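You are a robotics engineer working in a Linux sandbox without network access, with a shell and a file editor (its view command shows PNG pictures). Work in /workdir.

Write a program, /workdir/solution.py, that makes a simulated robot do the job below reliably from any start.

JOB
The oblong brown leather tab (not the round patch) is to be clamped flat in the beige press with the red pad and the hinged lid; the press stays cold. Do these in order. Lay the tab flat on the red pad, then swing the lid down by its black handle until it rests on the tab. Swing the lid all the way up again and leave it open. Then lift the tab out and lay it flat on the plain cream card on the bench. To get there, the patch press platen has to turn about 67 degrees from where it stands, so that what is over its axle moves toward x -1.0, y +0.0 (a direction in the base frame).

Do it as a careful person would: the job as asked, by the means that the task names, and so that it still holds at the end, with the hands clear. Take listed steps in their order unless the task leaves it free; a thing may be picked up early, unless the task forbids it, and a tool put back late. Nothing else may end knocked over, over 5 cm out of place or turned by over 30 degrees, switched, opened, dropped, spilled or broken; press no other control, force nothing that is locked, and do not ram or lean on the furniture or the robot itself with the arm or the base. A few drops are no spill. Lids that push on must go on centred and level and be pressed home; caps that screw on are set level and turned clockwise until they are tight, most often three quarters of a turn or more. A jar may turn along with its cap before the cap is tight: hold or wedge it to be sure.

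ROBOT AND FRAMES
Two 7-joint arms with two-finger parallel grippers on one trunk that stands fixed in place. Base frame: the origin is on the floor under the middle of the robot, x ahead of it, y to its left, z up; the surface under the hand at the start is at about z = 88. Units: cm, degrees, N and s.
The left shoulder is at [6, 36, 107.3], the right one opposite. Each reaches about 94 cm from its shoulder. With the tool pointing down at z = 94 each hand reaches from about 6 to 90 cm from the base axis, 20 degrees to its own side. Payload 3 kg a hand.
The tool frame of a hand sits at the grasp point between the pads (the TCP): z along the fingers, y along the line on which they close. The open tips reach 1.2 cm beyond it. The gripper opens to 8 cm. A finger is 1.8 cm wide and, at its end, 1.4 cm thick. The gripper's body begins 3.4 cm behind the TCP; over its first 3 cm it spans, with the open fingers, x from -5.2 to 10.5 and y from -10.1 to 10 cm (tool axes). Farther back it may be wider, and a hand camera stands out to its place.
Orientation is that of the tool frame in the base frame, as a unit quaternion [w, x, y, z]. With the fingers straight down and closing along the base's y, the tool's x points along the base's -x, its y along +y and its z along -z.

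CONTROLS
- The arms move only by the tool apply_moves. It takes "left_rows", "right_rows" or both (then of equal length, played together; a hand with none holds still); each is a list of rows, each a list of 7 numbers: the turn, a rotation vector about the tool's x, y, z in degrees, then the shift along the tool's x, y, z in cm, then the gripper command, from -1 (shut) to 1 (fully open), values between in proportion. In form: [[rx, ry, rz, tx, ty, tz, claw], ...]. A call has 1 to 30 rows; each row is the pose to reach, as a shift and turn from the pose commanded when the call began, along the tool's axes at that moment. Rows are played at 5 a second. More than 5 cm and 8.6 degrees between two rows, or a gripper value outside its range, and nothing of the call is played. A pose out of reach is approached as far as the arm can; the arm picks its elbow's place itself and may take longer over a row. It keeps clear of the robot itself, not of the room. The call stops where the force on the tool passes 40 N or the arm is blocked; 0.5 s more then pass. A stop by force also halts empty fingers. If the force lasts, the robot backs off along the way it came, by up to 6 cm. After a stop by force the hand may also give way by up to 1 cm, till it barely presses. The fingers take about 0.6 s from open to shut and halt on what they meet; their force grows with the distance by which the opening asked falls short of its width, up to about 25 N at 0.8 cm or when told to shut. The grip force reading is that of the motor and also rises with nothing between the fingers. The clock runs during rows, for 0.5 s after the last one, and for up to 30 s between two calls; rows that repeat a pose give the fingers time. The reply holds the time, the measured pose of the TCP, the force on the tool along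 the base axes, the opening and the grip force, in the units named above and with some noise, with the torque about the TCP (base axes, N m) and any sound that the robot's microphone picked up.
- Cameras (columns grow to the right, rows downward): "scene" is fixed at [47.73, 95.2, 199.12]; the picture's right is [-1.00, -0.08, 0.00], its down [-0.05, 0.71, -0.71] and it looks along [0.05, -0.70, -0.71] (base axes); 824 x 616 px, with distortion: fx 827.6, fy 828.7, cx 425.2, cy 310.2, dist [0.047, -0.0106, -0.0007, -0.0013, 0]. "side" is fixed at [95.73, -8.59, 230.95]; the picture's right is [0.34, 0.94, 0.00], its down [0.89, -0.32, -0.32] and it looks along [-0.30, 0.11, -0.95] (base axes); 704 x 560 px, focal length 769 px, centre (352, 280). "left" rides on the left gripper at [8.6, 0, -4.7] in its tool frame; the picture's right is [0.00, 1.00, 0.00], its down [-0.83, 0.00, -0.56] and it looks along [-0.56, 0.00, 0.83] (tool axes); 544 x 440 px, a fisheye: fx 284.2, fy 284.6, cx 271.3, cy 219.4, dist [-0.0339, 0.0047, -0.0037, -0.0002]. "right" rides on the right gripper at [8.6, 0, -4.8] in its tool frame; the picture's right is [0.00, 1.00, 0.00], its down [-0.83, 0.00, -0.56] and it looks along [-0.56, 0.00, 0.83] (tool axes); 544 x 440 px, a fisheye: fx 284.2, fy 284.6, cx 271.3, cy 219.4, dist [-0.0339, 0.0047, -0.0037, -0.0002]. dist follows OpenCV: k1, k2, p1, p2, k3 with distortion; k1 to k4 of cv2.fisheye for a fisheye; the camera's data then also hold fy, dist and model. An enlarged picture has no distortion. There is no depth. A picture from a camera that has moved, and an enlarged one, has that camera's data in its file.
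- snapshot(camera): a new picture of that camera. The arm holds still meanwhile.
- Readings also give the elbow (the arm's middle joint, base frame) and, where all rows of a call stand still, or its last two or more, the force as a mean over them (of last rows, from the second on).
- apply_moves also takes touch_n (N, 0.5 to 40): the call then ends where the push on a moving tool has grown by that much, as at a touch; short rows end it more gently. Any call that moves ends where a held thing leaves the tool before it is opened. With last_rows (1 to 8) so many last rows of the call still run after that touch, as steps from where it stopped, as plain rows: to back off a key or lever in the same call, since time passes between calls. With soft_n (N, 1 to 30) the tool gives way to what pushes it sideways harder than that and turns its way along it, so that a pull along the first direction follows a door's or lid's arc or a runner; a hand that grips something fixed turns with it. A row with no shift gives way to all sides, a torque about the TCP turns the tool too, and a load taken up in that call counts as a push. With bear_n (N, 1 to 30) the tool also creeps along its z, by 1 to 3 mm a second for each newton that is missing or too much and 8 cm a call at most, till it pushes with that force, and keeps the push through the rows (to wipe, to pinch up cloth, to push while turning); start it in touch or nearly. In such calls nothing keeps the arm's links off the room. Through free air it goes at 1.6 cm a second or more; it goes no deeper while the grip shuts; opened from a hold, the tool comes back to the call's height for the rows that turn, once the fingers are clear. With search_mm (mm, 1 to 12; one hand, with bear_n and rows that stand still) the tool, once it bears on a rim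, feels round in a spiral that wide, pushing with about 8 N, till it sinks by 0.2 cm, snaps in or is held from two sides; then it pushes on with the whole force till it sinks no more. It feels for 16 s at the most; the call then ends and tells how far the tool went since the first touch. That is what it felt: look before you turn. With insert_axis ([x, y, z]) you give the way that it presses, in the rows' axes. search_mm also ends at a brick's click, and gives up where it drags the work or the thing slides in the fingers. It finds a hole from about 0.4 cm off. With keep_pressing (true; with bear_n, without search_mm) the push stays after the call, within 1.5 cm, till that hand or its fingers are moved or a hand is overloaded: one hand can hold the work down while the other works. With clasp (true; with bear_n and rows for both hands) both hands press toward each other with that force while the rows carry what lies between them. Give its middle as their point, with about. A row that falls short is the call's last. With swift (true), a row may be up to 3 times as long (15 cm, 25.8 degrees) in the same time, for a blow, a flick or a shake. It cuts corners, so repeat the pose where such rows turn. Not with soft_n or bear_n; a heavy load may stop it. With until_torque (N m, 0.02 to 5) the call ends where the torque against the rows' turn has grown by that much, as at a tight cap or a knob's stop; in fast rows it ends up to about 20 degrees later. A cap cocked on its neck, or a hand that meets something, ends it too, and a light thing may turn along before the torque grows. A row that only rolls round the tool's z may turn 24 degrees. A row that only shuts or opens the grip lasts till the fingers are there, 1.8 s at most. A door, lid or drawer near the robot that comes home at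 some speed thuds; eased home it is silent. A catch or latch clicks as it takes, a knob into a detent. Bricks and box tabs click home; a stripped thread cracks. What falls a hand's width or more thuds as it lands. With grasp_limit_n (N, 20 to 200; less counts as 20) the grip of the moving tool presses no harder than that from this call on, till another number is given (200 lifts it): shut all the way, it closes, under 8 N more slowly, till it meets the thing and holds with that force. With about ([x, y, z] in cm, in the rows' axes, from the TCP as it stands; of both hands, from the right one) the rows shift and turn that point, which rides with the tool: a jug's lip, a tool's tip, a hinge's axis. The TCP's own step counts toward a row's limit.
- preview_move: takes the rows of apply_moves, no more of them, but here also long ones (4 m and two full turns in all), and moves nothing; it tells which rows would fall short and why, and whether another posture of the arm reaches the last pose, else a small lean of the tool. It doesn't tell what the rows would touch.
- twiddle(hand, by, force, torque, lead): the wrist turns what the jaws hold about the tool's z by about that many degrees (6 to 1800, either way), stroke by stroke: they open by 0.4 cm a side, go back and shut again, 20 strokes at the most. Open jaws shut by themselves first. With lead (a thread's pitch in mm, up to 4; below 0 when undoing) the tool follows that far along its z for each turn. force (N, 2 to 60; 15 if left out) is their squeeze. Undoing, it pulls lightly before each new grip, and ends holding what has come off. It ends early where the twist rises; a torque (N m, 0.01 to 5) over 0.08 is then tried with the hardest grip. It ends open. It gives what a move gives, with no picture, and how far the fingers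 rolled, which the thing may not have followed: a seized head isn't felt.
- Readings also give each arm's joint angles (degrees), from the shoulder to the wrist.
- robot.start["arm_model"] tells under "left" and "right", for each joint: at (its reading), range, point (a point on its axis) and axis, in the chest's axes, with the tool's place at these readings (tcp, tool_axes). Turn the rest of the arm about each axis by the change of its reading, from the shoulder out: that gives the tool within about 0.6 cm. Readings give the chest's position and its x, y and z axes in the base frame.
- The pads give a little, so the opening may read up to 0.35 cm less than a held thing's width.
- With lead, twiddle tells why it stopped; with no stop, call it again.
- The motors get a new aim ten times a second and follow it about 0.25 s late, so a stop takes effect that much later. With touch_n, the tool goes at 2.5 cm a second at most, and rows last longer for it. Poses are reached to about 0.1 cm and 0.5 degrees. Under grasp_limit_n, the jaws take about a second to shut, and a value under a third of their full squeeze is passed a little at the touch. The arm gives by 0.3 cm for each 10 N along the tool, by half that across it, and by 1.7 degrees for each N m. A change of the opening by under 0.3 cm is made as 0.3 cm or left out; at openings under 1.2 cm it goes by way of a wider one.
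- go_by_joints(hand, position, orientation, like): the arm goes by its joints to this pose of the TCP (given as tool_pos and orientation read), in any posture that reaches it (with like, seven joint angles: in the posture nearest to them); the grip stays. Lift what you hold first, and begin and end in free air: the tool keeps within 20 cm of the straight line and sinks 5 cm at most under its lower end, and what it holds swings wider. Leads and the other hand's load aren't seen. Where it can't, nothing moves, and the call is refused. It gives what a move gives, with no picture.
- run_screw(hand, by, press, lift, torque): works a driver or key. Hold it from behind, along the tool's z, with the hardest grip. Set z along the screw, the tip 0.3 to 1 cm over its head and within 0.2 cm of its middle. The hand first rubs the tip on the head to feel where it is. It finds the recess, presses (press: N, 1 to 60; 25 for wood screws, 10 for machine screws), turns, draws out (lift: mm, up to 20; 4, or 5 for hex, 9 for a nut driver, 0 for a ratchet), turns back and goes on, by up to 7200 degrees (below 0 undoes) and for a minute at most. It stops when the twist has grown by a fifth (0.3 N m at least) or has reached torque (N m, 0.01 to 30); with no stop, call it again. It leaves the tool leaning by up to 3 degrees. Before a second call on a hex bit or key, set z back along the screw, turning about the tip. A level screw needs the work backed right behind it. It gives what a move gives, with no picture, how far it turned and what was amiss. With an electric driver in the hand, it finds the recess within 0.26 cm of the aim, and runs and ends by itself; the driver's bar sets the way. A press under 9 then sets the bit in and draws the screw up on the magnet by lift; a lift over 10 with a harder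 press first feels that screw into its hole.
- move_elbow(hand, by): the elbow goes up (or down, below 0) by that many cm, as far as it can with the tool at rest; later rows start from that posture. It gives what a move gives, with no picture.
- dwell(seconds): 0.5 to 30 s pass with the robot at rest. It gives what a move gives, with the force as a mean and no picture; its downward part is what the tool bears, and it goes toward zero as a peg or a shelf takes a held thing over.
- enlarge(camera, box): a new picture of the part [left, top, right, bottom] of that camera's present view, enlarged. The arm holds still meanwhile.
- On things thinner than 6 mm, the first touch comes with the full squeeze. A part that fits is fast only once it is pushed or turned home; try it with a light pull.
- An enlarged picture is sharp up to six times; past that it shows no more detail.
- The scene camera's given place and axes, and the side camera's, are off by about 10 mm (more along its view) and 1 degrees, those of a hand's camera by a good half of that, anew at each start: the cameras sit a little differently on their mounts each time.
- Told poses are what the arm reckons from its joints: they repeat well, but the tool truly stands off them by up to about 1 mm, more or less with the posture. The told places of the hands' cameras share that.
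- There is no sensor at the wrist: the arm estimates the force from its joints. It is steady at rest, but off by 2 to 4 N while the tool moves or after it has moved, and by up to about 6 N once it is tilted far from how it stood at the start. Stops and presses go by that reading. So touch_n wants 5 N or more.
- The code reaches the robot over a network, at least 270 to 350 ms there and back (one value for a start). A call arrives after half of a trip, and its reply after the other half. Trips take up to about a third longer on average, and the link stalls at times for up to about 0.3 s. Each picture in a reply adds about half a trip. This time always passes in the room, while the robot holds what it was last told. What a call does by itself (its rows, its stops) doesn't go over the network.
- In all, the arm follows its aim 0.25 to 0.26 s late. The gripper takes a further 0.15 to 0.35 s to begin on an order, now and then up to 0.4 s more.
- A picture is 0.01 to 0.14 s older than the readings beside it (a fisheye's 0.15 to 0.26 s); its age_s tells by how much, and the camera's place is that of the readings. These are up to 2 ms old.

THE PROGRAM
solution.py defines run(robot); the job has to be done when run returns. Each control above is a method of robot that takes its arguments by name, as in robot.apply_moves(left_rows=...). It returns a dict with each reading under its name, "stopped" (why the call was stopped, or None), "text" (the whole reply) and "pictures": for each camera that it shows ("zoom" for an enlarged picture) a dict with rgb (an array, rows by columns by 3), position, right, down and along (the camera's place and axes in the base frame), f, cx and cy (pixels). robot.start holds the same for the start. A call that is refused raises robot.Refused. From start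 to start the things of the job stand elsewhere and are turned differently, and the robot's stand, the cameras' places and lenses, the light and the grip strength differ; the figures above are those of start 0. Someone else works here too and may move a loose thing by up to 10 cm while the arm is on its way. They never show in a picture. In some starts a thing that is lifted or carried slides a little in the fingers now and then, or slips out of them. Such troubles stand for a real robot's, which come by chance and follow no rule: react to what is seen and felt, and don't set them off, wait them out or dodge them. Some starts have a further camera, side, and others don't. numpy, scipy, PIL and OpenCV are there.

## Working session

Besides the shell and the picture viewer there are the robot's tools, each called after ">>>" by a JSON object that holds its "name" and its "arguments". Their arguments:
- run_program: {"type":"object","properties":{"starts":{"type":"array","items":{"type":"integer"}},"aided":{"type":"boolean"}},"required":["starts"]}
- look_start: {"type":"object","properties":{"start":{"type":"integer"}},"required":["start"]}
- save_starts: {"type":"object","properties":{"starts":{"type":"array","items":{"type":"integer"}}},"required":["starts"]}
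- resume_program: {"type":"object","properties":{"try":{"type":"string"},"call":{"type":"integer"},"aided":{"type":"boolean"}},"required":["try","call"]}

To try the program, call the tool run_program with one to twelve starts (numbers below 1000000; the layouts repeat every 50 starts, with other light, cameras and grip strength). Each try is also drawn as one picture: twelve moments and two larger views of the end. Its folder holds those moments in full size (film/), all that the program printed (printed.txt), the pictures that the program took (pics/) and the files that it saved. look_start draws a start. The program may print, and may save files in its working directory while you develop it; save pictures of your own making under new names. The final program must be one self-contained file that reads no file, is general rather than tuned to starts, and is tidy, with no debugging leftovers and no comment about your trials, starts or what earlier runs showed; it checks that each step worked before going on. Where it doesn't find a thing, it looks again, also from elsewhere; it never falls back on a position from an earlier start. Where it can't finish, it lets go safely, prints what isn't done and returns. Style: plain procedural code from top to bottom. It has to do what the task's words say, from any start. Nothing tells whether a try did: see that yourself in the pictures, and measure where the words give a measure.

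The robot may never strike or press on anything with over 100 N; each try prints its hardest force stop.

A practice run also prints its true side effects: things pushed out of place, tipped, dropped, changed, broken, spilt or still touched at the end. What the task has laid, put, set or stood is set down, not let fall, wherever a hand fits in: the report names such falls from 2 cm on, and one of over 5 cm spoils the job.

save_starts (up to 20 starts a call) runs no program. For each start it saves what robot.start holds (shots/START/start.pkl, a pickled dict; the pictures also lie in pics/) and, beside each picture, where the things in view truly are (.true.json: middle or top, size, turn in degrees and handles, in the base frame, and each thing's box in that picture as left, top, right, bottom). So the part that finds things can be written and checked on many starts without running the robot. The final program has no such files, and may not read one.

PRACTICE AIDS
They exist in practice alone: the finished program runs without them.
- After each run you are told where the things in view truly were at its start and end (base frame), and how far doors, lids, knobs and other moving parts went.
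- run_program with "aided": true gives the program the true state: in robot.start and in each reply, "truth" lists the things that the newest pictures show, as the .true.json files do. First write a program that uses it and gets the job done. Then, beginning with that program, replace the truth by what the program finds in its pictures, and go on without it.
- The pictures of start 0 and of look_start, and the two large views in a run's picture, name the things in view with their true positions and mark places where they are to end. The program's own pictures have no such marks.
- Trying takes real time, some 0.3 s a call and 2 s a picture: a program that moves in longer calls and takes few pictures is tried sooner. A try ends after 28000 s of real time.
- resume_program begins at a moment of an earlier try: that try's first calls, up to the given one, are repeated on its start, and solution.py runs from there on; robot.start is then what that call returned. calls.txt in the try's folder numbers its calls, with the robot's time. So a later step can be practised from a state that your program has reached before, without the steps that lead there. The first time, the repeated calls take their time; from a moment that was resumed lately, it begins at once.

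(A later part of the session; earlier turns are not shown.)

>>> {"name": "run_program", "arguments": {"starts": [3,16,12,17,29,46], "aided": true}}

```text
start 3: the program ran to its end; ended at 364 s after 236 calls; force stops 0; side effects: none; picture: runs/013_start3/film.png
truly, at the start (base frame, cm): leather tab middle [44.9, 19.6, 88.2], turned -76.0 degrees; patch press pad top [82.0, -2.9, 93.2], turned -90.0 degrees; patch press platen middle [86.9, -2.9, 107.8], turned to 69.6 degrees (shut 0.0, open 70.0); laundry card middle [55.5, 7.3, 88.0], turned 6.0 degrees
truly, at the end (base frame, cm): leather tab middle [55.6, 7.2, 88.3], turned 6.0 degrees; patch press pad top [82.0, -2.9, 93.2], turned -90.0 degrees; patch press platen middle [86.8, -2.9, 107.7], turned to 68.7 degrees (shut 0.0, open 70.0); laundry card middle [55.5, 7.3, 88.0], turned 6.0 degrees
truly, parts that move: patch press platen turns from 0 (shut) to 70 (open) degrees: 69.6 at the start, 2.5 to 70 on the way, 68.7 at the end; patch press heat dial turns from 0 (shut) to 180 (open) degrees: 0 at the start, 0 to 0 on the way, 0 at the end; kitchen scale tare button slides from 0 (shut) to 2 (open) mm: -0 at the start, -0 to -0 on the way, -0 at the end; eyelet press lever turns from 0 (shut) to 28 (open) degrees: -0 at the start, -0 to -0 on the way, -0 at the end; yarn winder turning plate turns from 0 (shut) to 360 (open) degrees: -0 at the start, -0 to -0 on the way, -0 at the end; label printer print button slides from 0 (shut) to 3 (open) mm: -0 at the start, -0 to -0 on the way, -0 at the end; yarn winder crank turns from 0 (shut) to 360 (open) degrees: -0 at the start, -0 to -0 on the way, -0 at the end
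The tab was clamped and lies on the card; the press is open.
t 363.7 picks 4 pulls 2 slides 0

start 16: the program ran to its end; ended at 487 s after 298 calls; force stops 0; side effects: none; picture: runs/013_start16/film.png
truly, at the start (base frame, cm): leather tab middle [57.3, 1.0, 88.2], turned -109.0 degrees; patch press pad top [77.0, -7.8, 93.2], turned -90.0 degrees; patch press platen middle [81.9, -7.8, 107.8], turned to 69.6 degrees (shut 0.0, open 70.0); laundry card middle [44.2, 19.7, 88.0], turned -45.0 degrees
truly, at the end (base frame, cm): leather tab middle [44.1, 19.7, 88.3], turned -45.0 degrees; patch press pad top [77.0, -7.9, 93.2], turned -90.0 degrees; patch press platen middle [82.0, -7.9, 107.8], turned to 69.9 degrees (shut 0.0, open 70.0); laundry card middle [44.2, 19.7, 88.0], turned -45.0 degrees
truly, parts that move: patch press platen turns from 0 (shut) to 70 (open) degrees: 69.6 at the start, 2.4 to 70 on the way, 69.9 at the end; patch press heat dial turns from 0 (shut) to 180 (open) degrees: 0 at the start, 0 to 0 on the way, 0 at the end; kitchen scale tare button slides from 0 (shut) to 2 (open) mm: -0 at the start, -0 to -0 on the way, -0 at the end; eyelet press lever turns from 0 (shut) to 28 (open) degrees: -0 at the start, -0 to -0 on the way, -0 at the end; yarn winder turning plate turns from 0 (shut) to 360 (open) degrees: -0 at the start, -0 to -0 on the way, -0 at the end; label printer print button slides from 0 (shut) to 3 (open) mm: -0 at the start, -0 to -0 on the way, -0 at the end; yarn winder crank turns from 0 (shut) to 360 (open) degrees: -0 at the start, -0 to -0 on the way, -0 at the end
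The tab was clamped and lies on the card; the press is open.
t 486.5 picks 10 pulls 2 slides 8

start 12: the program ran to its end; ended at 323 s after 203 calls; force stops 0; side effects: none; picture: runs/013_start12/film.png
truly, at the start (base frame, cm): leather tab middle [59.0, 4.4, 88.2], turned 63.0 degrees; patch press pad top [82.0, -7.9, 93.2], turned -90.0 degrees; patch press platen middle [86.9, -7.9, 107.8], turned to 69.6 degrees (shut 0.0, open 70.0); laundry card middle [47.7, 3.0, 88.0], turned -12.0 degrees
truly, at the end (base frame, cm): leather tab middle [47.5, 3.0, 88.3], turned 167.0 degrees; patch press pad top [82.0, -7.9, 93.2], turned -90.0 degrees; patch press platen middle [87.0, -7.9, 107.8], turned to 69.9 degrees (shut 0.0, open 70.0); laundry card middle [47.7, 3.0, 88.0], turned -12.0 degrees
truly, parts that move: patch press platen turns from 0 (shut) to 70 (open) degrees: 69.6 at the start, 2.5 to 70 on the way, 69.9 at the end; patch press heat dial turns from 0 (shut) to 180 (open) degrees: 0 at the start, 0 to 0 on the way, 0 at the end; kitchen scale tare button slides from 0 (shut) to 2 (open) mm: -0 at the start, -0 to -0 on the way, -0 at the end; eyelet press lever turns from 0 (shut) to 28 (open) degrees: -0 at the start, -0 to -0 on the way, -0 at the end; yarn winder turning plate turns from 0 (shut) to 360 (open) degrees: -0 at the start, -0 to -0 on the way, -0 at the end; label printer print button slides from 0 (shut) to 3 (open) mm: -0 at the start, -0 to -0 on the way, -0 at the end; yarn winder crank turns from 0 (shut) to 360 (open) degrees: -0 at the start, -0 to -0 on the way, -0 at the end
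The tab was clamped and lies on the card; the press is open.
t 322.9 picks 3 pulls 2 slides 0

start 17: the program ran to its end; ended at 226 s after 167 calls; force stops 0; side effects: none; picture: runs/013_start17/film.png
truly, at the start (base frame, cm): leather tab middle [49.3, 2.3, 88.2], turned 167.0 degrees; patch press pad top [77.0, -12.9, 93.2], turned -90.0 degrees; patch press platen middle [81.9, -12.9, 107.8], turned to 69.6 degrees (shut 0.0, open 70.0); laundry card middle [36.2, 11.0, 88.0], turned 78.0 degrees
truly, at the end (base frame, cm): leather tab middle [75.7, -13.0, 93.4], turned -20.0 degrees; patch press pad top [77.0, -12.9, 93.2], turned -90.0 degrees; patch press platen middle [81.9, -12.9, 107.8], turned to 69.6 degrees (shut 0.0, open 70.0); laundry card middle [36.2, 11.0, 88.0], turned 78.0 degrees
truly, parts that move: patch press platen turns from 0 (shut) to 70 (open) degrees: 69.6 at the start, 69.6 to 69.6 on the way, 69.6 at the end; patch press heat dial turns from 0 (shut) to 180 (open) degrees: 0 at the start, 0 to 0 on the way, 0 at the end; kitchen scale tare button slides from 0 (shut) to 2 (open) mm: -0 at the start, -0 to -0 on the way, -0 at the end; eyelet press lever turns from 0 (shut) to 28 (open) degrees: -0 at the start, -0 to -0 on the way, -0 at the end; yarn winder turning plate turns from 0 (shut) to 360 (open) degrees: -0 at the start, -0 to -0 on the way, -0 at the end; label printer print button slides from 0 (shut) to 3 (open) mm: -0 at the start, -0 to -0 on the way, -0 at the end
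Stopped because the handle was not found. Not done: swing the lid down, swing the lid up, lay the tab on the card.
t 225.5 picks 3 pulls 0 slides 0

start 29: the program ran to its end; ended at 265 s after 171 calls; force stops 0; side effects: none; picture: runs/013_start29/film.png
truly, at the start (base frame, cm): leather tab middle [44.5, -0.4, 88.2], turned -160.0 degrees; patch press pad top [82.0, -12.9, 93.2], turned -90.0 degrees; patch press platen middle [86.9, -12.9, 107.8], turned to 69.6 degrees (shut 0.0, open 70.0); laundry card middle [58.7, 18.7, 88.0], turned 178.0 degrees
truly, at the end (base frame, cm): leather tab middle [58.6, 18.6, 88.3], turned -2.0 degrees; patch press pad top [82.0, -12.9, 93.2], turned -90.0 degrees; patch press platen middle [87.0, -12.9, 107.8], turned to 69.8 degrees (shut 0.0, open 70.0); laundry card middle [58.7, 18.7, 88.0], turned 178.0 degrees
truly, parts that move: patch press platen turns from 0 (shut) to 70 (open) degrees: 69.6 at the start, 2.2 to 70 on the way, 69.8 at the end; patch press heat dial turns from 0 (shut) to 180 (open) degrees: 0 at the start, 0 to 0 on the way, 0 at the end; kitchen scale tare button slides from 0 (shut) to 2 (open) mm: -0 at the start, -0 to -0 on the way, -0 at the end; eyelet press lever turns from 0 (shut) to 28 (open) degrees: -0 at the start, -0 to -0 on the way, -0 at the end; label printer print button slides from 0 (shut) to 3 (open) mm: -0 at the start, -0 to -0 on the way, -0 at the end; yarn winder turning plate turns from 0 (shut) to 360 (open) degrees: -0 at the start, -0 to -0 on the way, -0 at the end; yarn winder crank turns from 0 (shut) to 360 (open) degrees: -0 at the start, -0 to -0 on the way, -0 at the end; battery tester test button slides from 0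 (shut) to 3 (open) mm: -0 at the start, -0 to -0 on the way, -0 at the end
The tab was clamped and lies on the card; the press is open.
t 264.4 picks 2 pulls 2 slides 0

start 46: the program ran to its end; ended at 307 s after 189 calls; force stops 0; side effects: none; picture: runs/013_start46/film.png
truly, at the start (base frame, cm): leather tab middle [37.9, 20.3, 88.2], turned -87.0 degrees; patch press pad top [77.0, -2.9, 93.2], turned -90.0 degrees; patch press platen middle [81.9, -2.9, 107.8], turned to 69.6 degrees (shut 0.0, open 70.0); laundry card middle [54.4, 40.1, 88.0], turned -68.0 degrees
truly, at the end (base frame, cm): leather tab middle [54.3, 40.2, 88.3], turned -68.0 degrees; patch press pad top [77.0, -2.9, 93.2], turned -90.0 degrees; patch press platen middle [82.0, -2.9, 107.8], turned to 69.9 degrees (shut 0.0, open 70.0); laundry card middle [54.4, 40.1, 88.0], turned -68.0 degrees
truly, parts that move: patch press platen turns from 0 (shut) to 70 (open) degrees: 69.6 at the start, 2.5 to 70 on the way, 69.9 at the end; patch press heat dial turns from 0 (shut) to 180 (open) degrees: 0 at the start, 0 to 0 on the way, 0 at the end; kitchen scale tare button slides from 0 (shut) to 2 (open) mm: -0 at the start, -0 to -0 on the way, -0 at the end; eyelet press lever turns from 0 (shut) to 28 (open) degrees: -0 at the start, -0 to -0 on the way, -0 at the end; battery tester test button slides from 0 (shut) to 3 (open) mm: -0 at the start, -0 to -0 on the way, -0 at the end; label printer print button slides from 0 (shut) to 3 (open) mm: -0 at the start, -0 to -0 on the way, -0 at the end; yarn winder turning plate turns from 0 (shut) to 360 (open) degrees: -0 at the start, -0 to -0 on the way, -0 at the end; yarn winder crank turns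 from 0 (shut) to 360 (open) degrees: -0 at the start, -0 to -0 on the way, -0 at the end
The tab was clamped and lies on the card; the press is open.
t 306.6 picks 3 pulls 2 slides 0
```

```bash
cd /workdir && cat > dev/lg.sh <<'E'
#!/bin/bash
# lg.sh run from-pattern count
grep -v '^search' runs/$1/log.txt | sed 's/ | tab/|/; s/ card \[.*//; s/ommanded pose now lies on the row.s line/STOP/; s/e held thing left the tool; the commande/LOST/' | grep -m1 -A$3 -E "$2" | cut -c1-${4:-175}
E
chmod +x dev/lg.sh; dev/lg.sh 013_start17 '^lay_tab' 40 260; echo; dev/lg.sh 013_start16 '^locate tab' 40; grep -h '^slide_clear\|^locate tab' runs/013_start16/log.txt | head -20
```

```text
lay_tab pad -> None (7.0s)
choose  -> (array([ 45.,  42., 132.]), array([ 0., -0.,  0.]), '', 14) (0.0s)
   #151 t203.7 l n14  [44.94, 41.88, 131.97] e0.14 F [1.3, -1.4, -1.2] w 7.98 q [13, -27, -15, 108, -7, 98, -2] | [75.7, -13.0, 93.4] y-20.0 t0 lid 69.6
plan_bar_grip  -> (22, 0, 0.7) (0.1s)
choose  -> (array([ 82.2, -14.3, 123.6]), array([-270.,   -0.,  -22.]), '', 15) (0.0s)
   #153 t208.2 r n15  [82.18, -14.19, 123.52] e0.13 F [0.4, -1.7, -1.1] w 3.19 q [13, 41, 10, 41, -14, 78, -70] | [75.7, -13.0, 93.4] y-20.0 t0 lid 69.6
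   #155 snap 21
see_lid  -> 55.59999999999999 (0.1s)
choose  -> (array([ 76.5, -14.3, 124.8]), array([-270.,    0.,  -23.]), '', 2) (0.0s)
   #157 t212.7 r n2  [76.5, -14.35, 124.84] e0.09 F [0.5, -1.7, -0.1] w 3.19 q [10, 22, 12, 70, -13, 68, -67] | [75.7, -13.0, 93.4] y-20.0 t0 lid 69.6
   #159 snap 22
see_lid  -> 70.19999999999999 (0.1s)
choose  -> None (0.0s)
choose  -> (array([ 82.2, -14.3, 123.6]), array([-270.,   -0.,  -22.]), '', 2) (0.0s)
   #161 t217.1 r n2  [82.03, -14.49, 123.56] e0.22 F [0.7, -0.9, -0.6] w 3.19 q [12, 39, 10, 44, -14, 76, -70] | [75.7, -13.0, 93.4] y-20.0 t0 lid 69.6
   #163 snap 23
see_lid  -> 55.59999999999999 (0.1s)
choose  -> (array([ 45., -42., 132.]), array([ 0., -0.,  0.]), '', 15) (0.0s)
   #165 t224.1 r n15  [45.16, -41.86, 131.9] e0.23 F [-1.4, -0.3, -0.9] w 8.02 q [-3, -26, -4, 108, -2, 98, -7] | [75.7, -13.0, 93.4] y-20.0 t0 lid 69.6
choose  -> (array([ 45.,  42., 132.]), array([ 0., -0.,  0.]), '', 1) (0.0s)
   #167 t225.5 l n1  [44.98, 41.93, 132.01] e0.07 F [1.6, -1.0, -0.4] w 7.98 q [12, -27, -15, 108, -7, 98, -2] | [75.7, -13.0, 93.4] y-20.0 t0 lid 69.6

locate tab -> [57.36  0.95 88.43 70.85 -0.   -0.  ] (2.2s)
choose  -> None (0.1s)
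choose  -> (array([57.4,  1. , 90.1]), array([-19.,  27.,   0.]), '', 24) (0.1s)
   #54 t75.9 l n23  [57.2, 0.94, 94.54] e0.11 F [-0.3, 1.2, 1.2] w 3.04 q [50, 15, -15, 129, -4, 10, 14] | [57.3, 1.0, 88.2] y-109.0 t0 lid 69.6
   #55 t76.9 l n1  [57.41, 0.96, 94.08] e0.05 F [1.5, 1.6, 0.5] w 3.04 q [56, 17, -22, 129, -9, 10, 26] | [57.3, 1.0, 88.2] y-109.0 t0 lid 69.6
   #56 t78.3 l n3  [57.36, 0.99, 90.95] e0.05 F [2.4, 1.2, 0.2] w 3.04 q [55, 21, -20, 129, -8, 5, 25] | [57.3, 1.0, 88.2] y-109.0 t0 lid 69.6
   #58 t83.0 l n12 T [57.3, 0.94, 90.04] e0.26 F [1.4, 1.8, 2.4] w 3.04 q [54, 22, -20, 129, -7, 4, 25] STOP| [57.3, 1.0, 88.2] y-109.0 t0 lid 69.6
touch_down dz -0.05 -> True (0.0s)
   #59 t85.5 l n9  [51.11, 1.05, 90.03] e0.07 F [2.6, 0.6, 0.1] w 3.04 q [70, 17, -33, 139, -13, 1, 34] | [56.9, 1.1, 88.2] y-109.0 t0 lid 69.6
   #60 t86.9 l n3  [51.13, 1.09, 94.05] e0.05 F [0.8, 1.6, -0.2] w 3.04 q [75, 11, -38, 139, -17, 7, 36] | [56.9, 1.1, 88.2] y-109.0 t0 lid 69.6
slide_clear  -> None (0.1s)
pick_up  -> None (0.2s)
choose  -> (array([ 51.3,  -0.6, 104.3]), array([-83.,  -2.,   0.]), '', 13) (0.1s)
   #62 t90.8 l n13  [51.34, -0.72, 104.22] e0.16 F [1.4, 0.8, -1.6] w 8.02 q [55, 9, -17, 112, 1, 61, -44] | [56.9, 1.1, 88.2] y-109.0 t0 lid 69.6
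   #64 snap 12
choose  -> (array([ 49.5,   0.8, 104.3]), array([-173.,   -2.,    0.]), '', 13) (0.1s)
   #66 t96.4 l n13  [49.47, 0.88, 104.32] e0.08 F [1.0, 0.4, -0.2] w 8.02 q [50, 3, -10, 120, -1, 56, -133] | [56.9, 1.1, 88.2] y-109.0 t0 lid 69.6
   #68 snap 13
fit  -> (array([1., 1.]), array([57.  ,  1.03, 88.4 , 71.14,  0.14,  3.79])) (0.0s)
fit  -> (array([1., 1.]), array([57.  ,  1.04, 88.43, 71.12, -0.  ,  0.  ])) (0.0s)
look_closely tab -> [57.    1.04 88.43 71.12 -0.    0.  ] (0.8s)
locate tab -> [57.    1.04 88.43 71.12 -0.    0.  ] (0.8s)
choose  -> None (0.1s)
choose  -> (array([57. ,  1. , 90.1]), array([-19.,  27.,   0.]), '', 25) (0.1s)
   #70 t104.3 l n23  [56.35, 1.04, 94.85] e0.07 F [1.5, 0.7, 2.1] w 3.04 q [66, 16, -30, 130, 21, 13, -11] | [56.9, 1.1, 88.2] y-109.0 t0 lid 69.6
   #71 t105.5 l n2  [57.01, 1.07, 94.02] e0.07 F [1.1, 1.3, 0.9] w 3.04 q [77, 20, -40, 130, 16, 9, 8] | [56.9, 1.1, 88.2] y-109.0 t0 lid 69.6
   #72 t106.9 l n3  [57.0, 1.07, 90.96] e0.04 F [0.8, 2.0, 1.2] w 3.04 q [71, 24, -34, 129, 19, 7, 5] | [56.9, 1.1, 88.2] y-109.0 t0 lid 69.6
   #74 t111.7 l n12 T [57.04, 0.98, 90.02] e0.24 F [2.3, 0.7, 1.8] w 3.04 q [69, 25, -31, 129, 20, 4, 4] STOP| [57.0, 1.1, 88.2] y-109.0 t0 lid 69.6
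touch_down dz -0.07 -> True (0.0s)
   #75 t114.3 l n9  [51.13, 1.09, 90.04] e0.05 F [3.9, 1.4, 0.7] w 3.04 q [83, 20, -40, 139, 18, 1, 10] | [56.9, 1.1, 88.2] y-109.0 t0 lid 69.6
   #76 t115.7 l n3  [51.15, 1.0, 93.99] e0.10 F [1.2, 3.0, 0.2] w 3.04 q [96, 16, -54, 139, 12, 7, 14] | [56.9, 1.1, 88.2] y-109.0 t0 lid 69.6
slide_clear  -> None (0.1s)
pick_up  -> None (0.2s)
choose  -> (array([ 51.3,  -0.5, 104.3]), array([-83.,  -2.,   0.]), '', 13) (0.1s)
   #78 t119.6 l n13  [51.31, -0.41, 104.32] e0.13 F [2.2, -0.5, -0.4] w 7.98 q [76, 10, -39, 112, 6, 61, -48] | [56.9, 1.1, 88.2] y-109.0 t0 lid 69.6
   #80 snap 14
choose  -> (array([ 49.5,   0.9, 104.3]), array([-173.,   -2.,    0.]), '', 13) (0.1s)
   #82 t125.1 l n13  [49.47, 0.93, 104.27] e0.07 F [1.9, 0.1, -0.3] w 7.98 q [69, 3, -30, 120, 0, 56, -134] | [56.9, 1.1, 88.2] y-109.0 t0 lid 69.6
   #84 snap 15
fit  -> (array([1., 1.]), array([56.96,  1.06, 88.38, 71.05,  0.08,  2.83])) (0.0s)
fit  -> (array([1., 1.]), array([56.95,  1.06, 88.43, 71.02, -0.  ,  0.  ])) (0.0s)
locate tab -> [57.36  0.95 88.43 70.85 -0.   -0.  ] (2.2s)
slide_clear  -> None (0.1s)
locate tab -> [57.    1.04 88.43 71.12 -0.    0.  ] (0.8s)
slide_clear  -> None (0.1s)
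locate tab -> [56.95  1.06 88.43 71.02 -0.    0.  ] (0.8s)
slide_clear  -> None (0.1s)
locate tab -> [56.85  1.08 88.43 70.93 -0.    0.  ] (0.8s)
slide_clear  -> None (0.1s)
locate tab -> [56.6   0.99 88.43 71.12 -0.    0.  ] (0.7s)
slide_clear  -> None (0.1s)
locate tab -> [56.53  1.   88.43 70.92 -0.    0.  ] (0.8s)
slide_clear  -> None (0.1s)
locate tab -> [56.4   1.02 88.43 71.22 -0.    0.  ] (0.8s)
slide_clear  -> None (0.1s)
locate tab -> [56.25  1.02 88.43 71.04 -0.    0.  ] (0.8s)
slide_clear  -> None (0.1s)
locate tab -> [51.35  1.08 88.43 70.47 -0.   -0.  ] (0.8s)
locate tab -> [ 75.53  -7.73  93.63 160.47  -0.    -0.  ] (0.6s)
locate tab -> [ 75.57  -7.78  93.63 160.2   -0.    -0.  ] (0.6s)
locate tab -> [ 44.17  19.64  88.43 135.12  -0.    -0.  ] (0.8s)
```

```bash
cd /workdir && for s in 3 12 16 29 46; do echo "== $s"; grep -h '^fit' runs/013_start$s/log.txt | head -1 | sed 's/.*array(//'; grep -h '^plan_bar\|^see_lid\|dwell\|^touch_down\|^pick_up' runs/013_start$s/log.txt | sed 's/ tab .* lid/ lid/; s/ card.*//; s/([0-9.]*s)//; s/999999*[0-9]*//; s/00000*[0-9]*//' | tr '\n' ';' | cut -c1-900; echo; done; dev/lg.sh 013_start3 'dwell' 30 | tail -16
```

```text
== 3
[82.15, -2.95, 93.2 , -0.02,  0.  , -0.  ])) (0.3s)
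touch_down dz 0.09 -> True ;pick_up  -> (27, 0) ;touch_down dz 0.47 -> True ;plan_bar_grip  -> (42, 10, 0.7) ;see_lid  -> 69. ;   dwell [75.14, -4.64, 101.88] [-1.4, -1.1, 0.2] lid 2.5;see_lid  -> 3.5 ;plan_bar_grip  -> (42, 10, 0.7) ;see_lid  -> 3.7 ;   dwell [89.44, -4.51, 116.91] [0.2, 2.3, -2.3] lid 69.8;see_lid  -> 68.7 ;touch_down dz 0.11 -> True ;pick_up  -> (27, 0) ;touch_down dz 0.10 -> True ;pick_up  -> (27, 0) ;touch_down dz 0.11 -> True ;pick_up  -> (27, 0) ;touch_down dz 0.12 -> True ;

== 12
[82.14, -7.79, 93.24,  0.08,  0.  ,  0.  ])) (0.3s)
touch_down dz 0.08 -> True ;pick_up  -> (-10, 2.4) ;touch_down dz 0.25 -> True ;touch_down dz 0.10 -> True ;pick_up  -> (27, 0) ;touch_down dz 0.15 -> True ;plan_bar_grip  -> (36, 10, 0.7) ;see_lid  -> 68. ;   dwell [75.07, -9.35, 102.0] [0.5, 1.0, 1.2] lid 2.5;see_lid  -> 3.5 ;plan_bar_grip  -> (36, 10, 0.7) ;see_lid  -> 3.5 ;   dwell [89.53, -9.36, 117.03] [-6.4, -0.3, -1.1] lid 70.0;see_lid  -> 68. ;touch_down dz 0.12 -> True ;pick_up  -> (27, 0) ;touch_down dz 0.04 -> True ;

== 16
[77.15, -7.78, 93.38,  0.24,  0.  , -0.  ])) (0.3s)
touch_down dz -0.05 -> True ;pick_up  -> None ;touch_down dz -0.07 -> True ;pick_up  -> None ;touch_down dz -0.04 -> True ;pick_up  -> None ;touch_down dz -0.04 -> True ;pick_up  -> None ;touch_down dz -0.04 -> True ;pick_up  -> None ;touch_down dz -0.07 -> True ;pick_up  -> None ;touch_down dz -0.06 -> True ;pick_up  -> None ;touch_down dz -0.07 -> True ;pick_up  -> None ;touch_down dz -0.05 -> True ;pick_up  -> (27, 1.2) ;touch_down dz -0.06 -> True ;plan_bar_grip  -> (22, 10, 0.7) ;see_lid  -> 70.1 ;   dwell [70.08, -9.35, 102.13] [-5.3, 1.3, 1.0] lid 2.4;see_lid  -> 3. ;plan_bar_grip  -> (22, 10, 0.7) ;see_lid  -> 3.7 ;   dwell [84.67, -9.34, 117.34] [-5.7, -0.4, -0.2] lid 70.0;see_lid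  -> 69. ;touch_down dz -0.07 -> True ;pick_up  -> (27, 0) ;touch_down dz -0.11 -> True ;

== 29
[ 82.05, -12.9 ,  93.11,   0.06,   0.  ,  -0.  ])) (0.3s)
touch_down dz 0.18 -> True ;pick_up  -> (27, 0) ;touch_down dz 0.17 -> True ;plan_bar_grip  -> (34, 0, 0.4) ;see_lid  -> 69.3 ;   dwell [74.98, -14.41, 102.01] [-3.8, 2.4, -1.3] lid 2.2;see_lid  -> 3. ;plan_bar_grip  -> (34, 0, 0.4) ;see_lid  -> 3. ;   dwell [89.74, -14.39, 116.68] [-1.7, 5.2, -0.2] lid 69.9;see_lid  -> 69.7 ;touch_down dz 0.17 -> True ;pick_up  -> (27, 0) ;touch_down dz 0.17 -> True ;

== 46
[77.17, -2.87, 93.14,  0.06,  0.  ,  0.  ])) (0.2s)
touch_down dz 0.12 -> True ;pick_up  -> None ;touch_down dz 0.12 -> True ;pick_up  -> (27, 0) ;touch_down dz 0.11 -> True ;plan_bar_grip  -> (24, 20, 0.7) ;see_lid  -> 69.5 ;   dwell [70.12, -4.62, 101.91] [-0.5, -0.1, 1.1] lid 2.5;see_lid  -> 3.1 ;plan_bar_grip  -> (24, 20, 0.7) ;see_lid  -> 3.1 ;   dwell [84.67, -4.44, 117.12] [-8.6, -1.5, -0.2] lid 70.0;see_lid  -> 69. ;touch_down dz 0.17 -> True ;pick_up  -> (27, 0) ;touch_down dz 0.12 -> True ;

look_at_lid  -> 3.799999999999999 (0.1s)
   #101 t155.3 r n10 T [75.14, -4.54, 102.47] e0.09 F [-1.0, -1.8, 1.3] w 3.17 q [4, 30, 23, 95, -23, 30, -53] | [80.8, -3.0, 93.5] y-20.0 t1 lid 2.9
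   #102 t157.2 r n2  [74.96, -4.54, 102.25] e0.28 F [-8.0, -0.9, 0.8] w 1.77 q [4, 30, 23, 95, -23, 31, -53] | [80.8, -3.0, 93.5] y-20.0 t2 lid 2.7
   #103 t162.9 r n23  [86.75, -4.51, 116.17] e0.16 F [-11.2, 0.1, -3.8] w 1.79 q [10, 44, 21, 57, -26, 42, -60] | [80.8, -3.0, 93.4] y-20.0 t0 lid 61.2
   #104 t164.0 r n1  [87.64, -4.53, 116.49] e0.09 F [-10.2, -0.9, -2.4] w 1.79 q [10, 46, 20, 54, -26, 42, -61] | [80.8, -3.0, 93.4] y-20.0 t0 lid 64.2
   #105 t168.2 r n23 T [89.47, -4.51, 116.92] e1.09 F [-3.7, -1.5, -2.9] w 1.77 q [13, 53, 20, 42, -26, 45, -64] STOP| [80.8, -3.0, 93.4] y-20.0 t0 lid 69.9
   dwell [89.44, -4.51, 116.91] [0.2, 2.3, -2.3] tab [80.8, -3.0, 93.4] y-20.0 t0 lid 69.8
   #107 t171.8 r n2  [89.49, -4.72, 117.05] e0.25 F [-1.1, -1.5, 0.6] w 3.15 q [12, 52, 20, 43, -26, 44, -64] | [80.8, -3.0, 93.4] y-20.0 t0 lid 68.9
   #108 t174.2 r n7  [84.82, -5.91, 122.08] e0.07 F [-0.3, -0.4, 0.0] w 3.17 q [7, 36, 21, 64, -25, 40, -61] | [80.8, -3.0, 93.4] y-20.0 t0 lid 68.8
pull_lid 70.0 -> True (0.1s)
choose  -> (array([ 84.9,  -5.8, 122. ]), array([-263.,    7.,  -42.]), '', 1) (0.0s)
   #110 t175.6 r n1  [84.83, -5.79, 122.05] e0.03 F [-2.2, 0.4, -0.2] w 3.17 q [8, 36, 21, 62, -25, 42, -61] | [80.8, -3.0, 93.4] y-20.0 t0 lid 68.8
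   #112 snap 18
see_lid  -> 68.79999999999998 (0.1s)
look_at_lid  -> 68.79999999999998 (0.1s)
swing_lid 70.0 -> None (0.4s)
```

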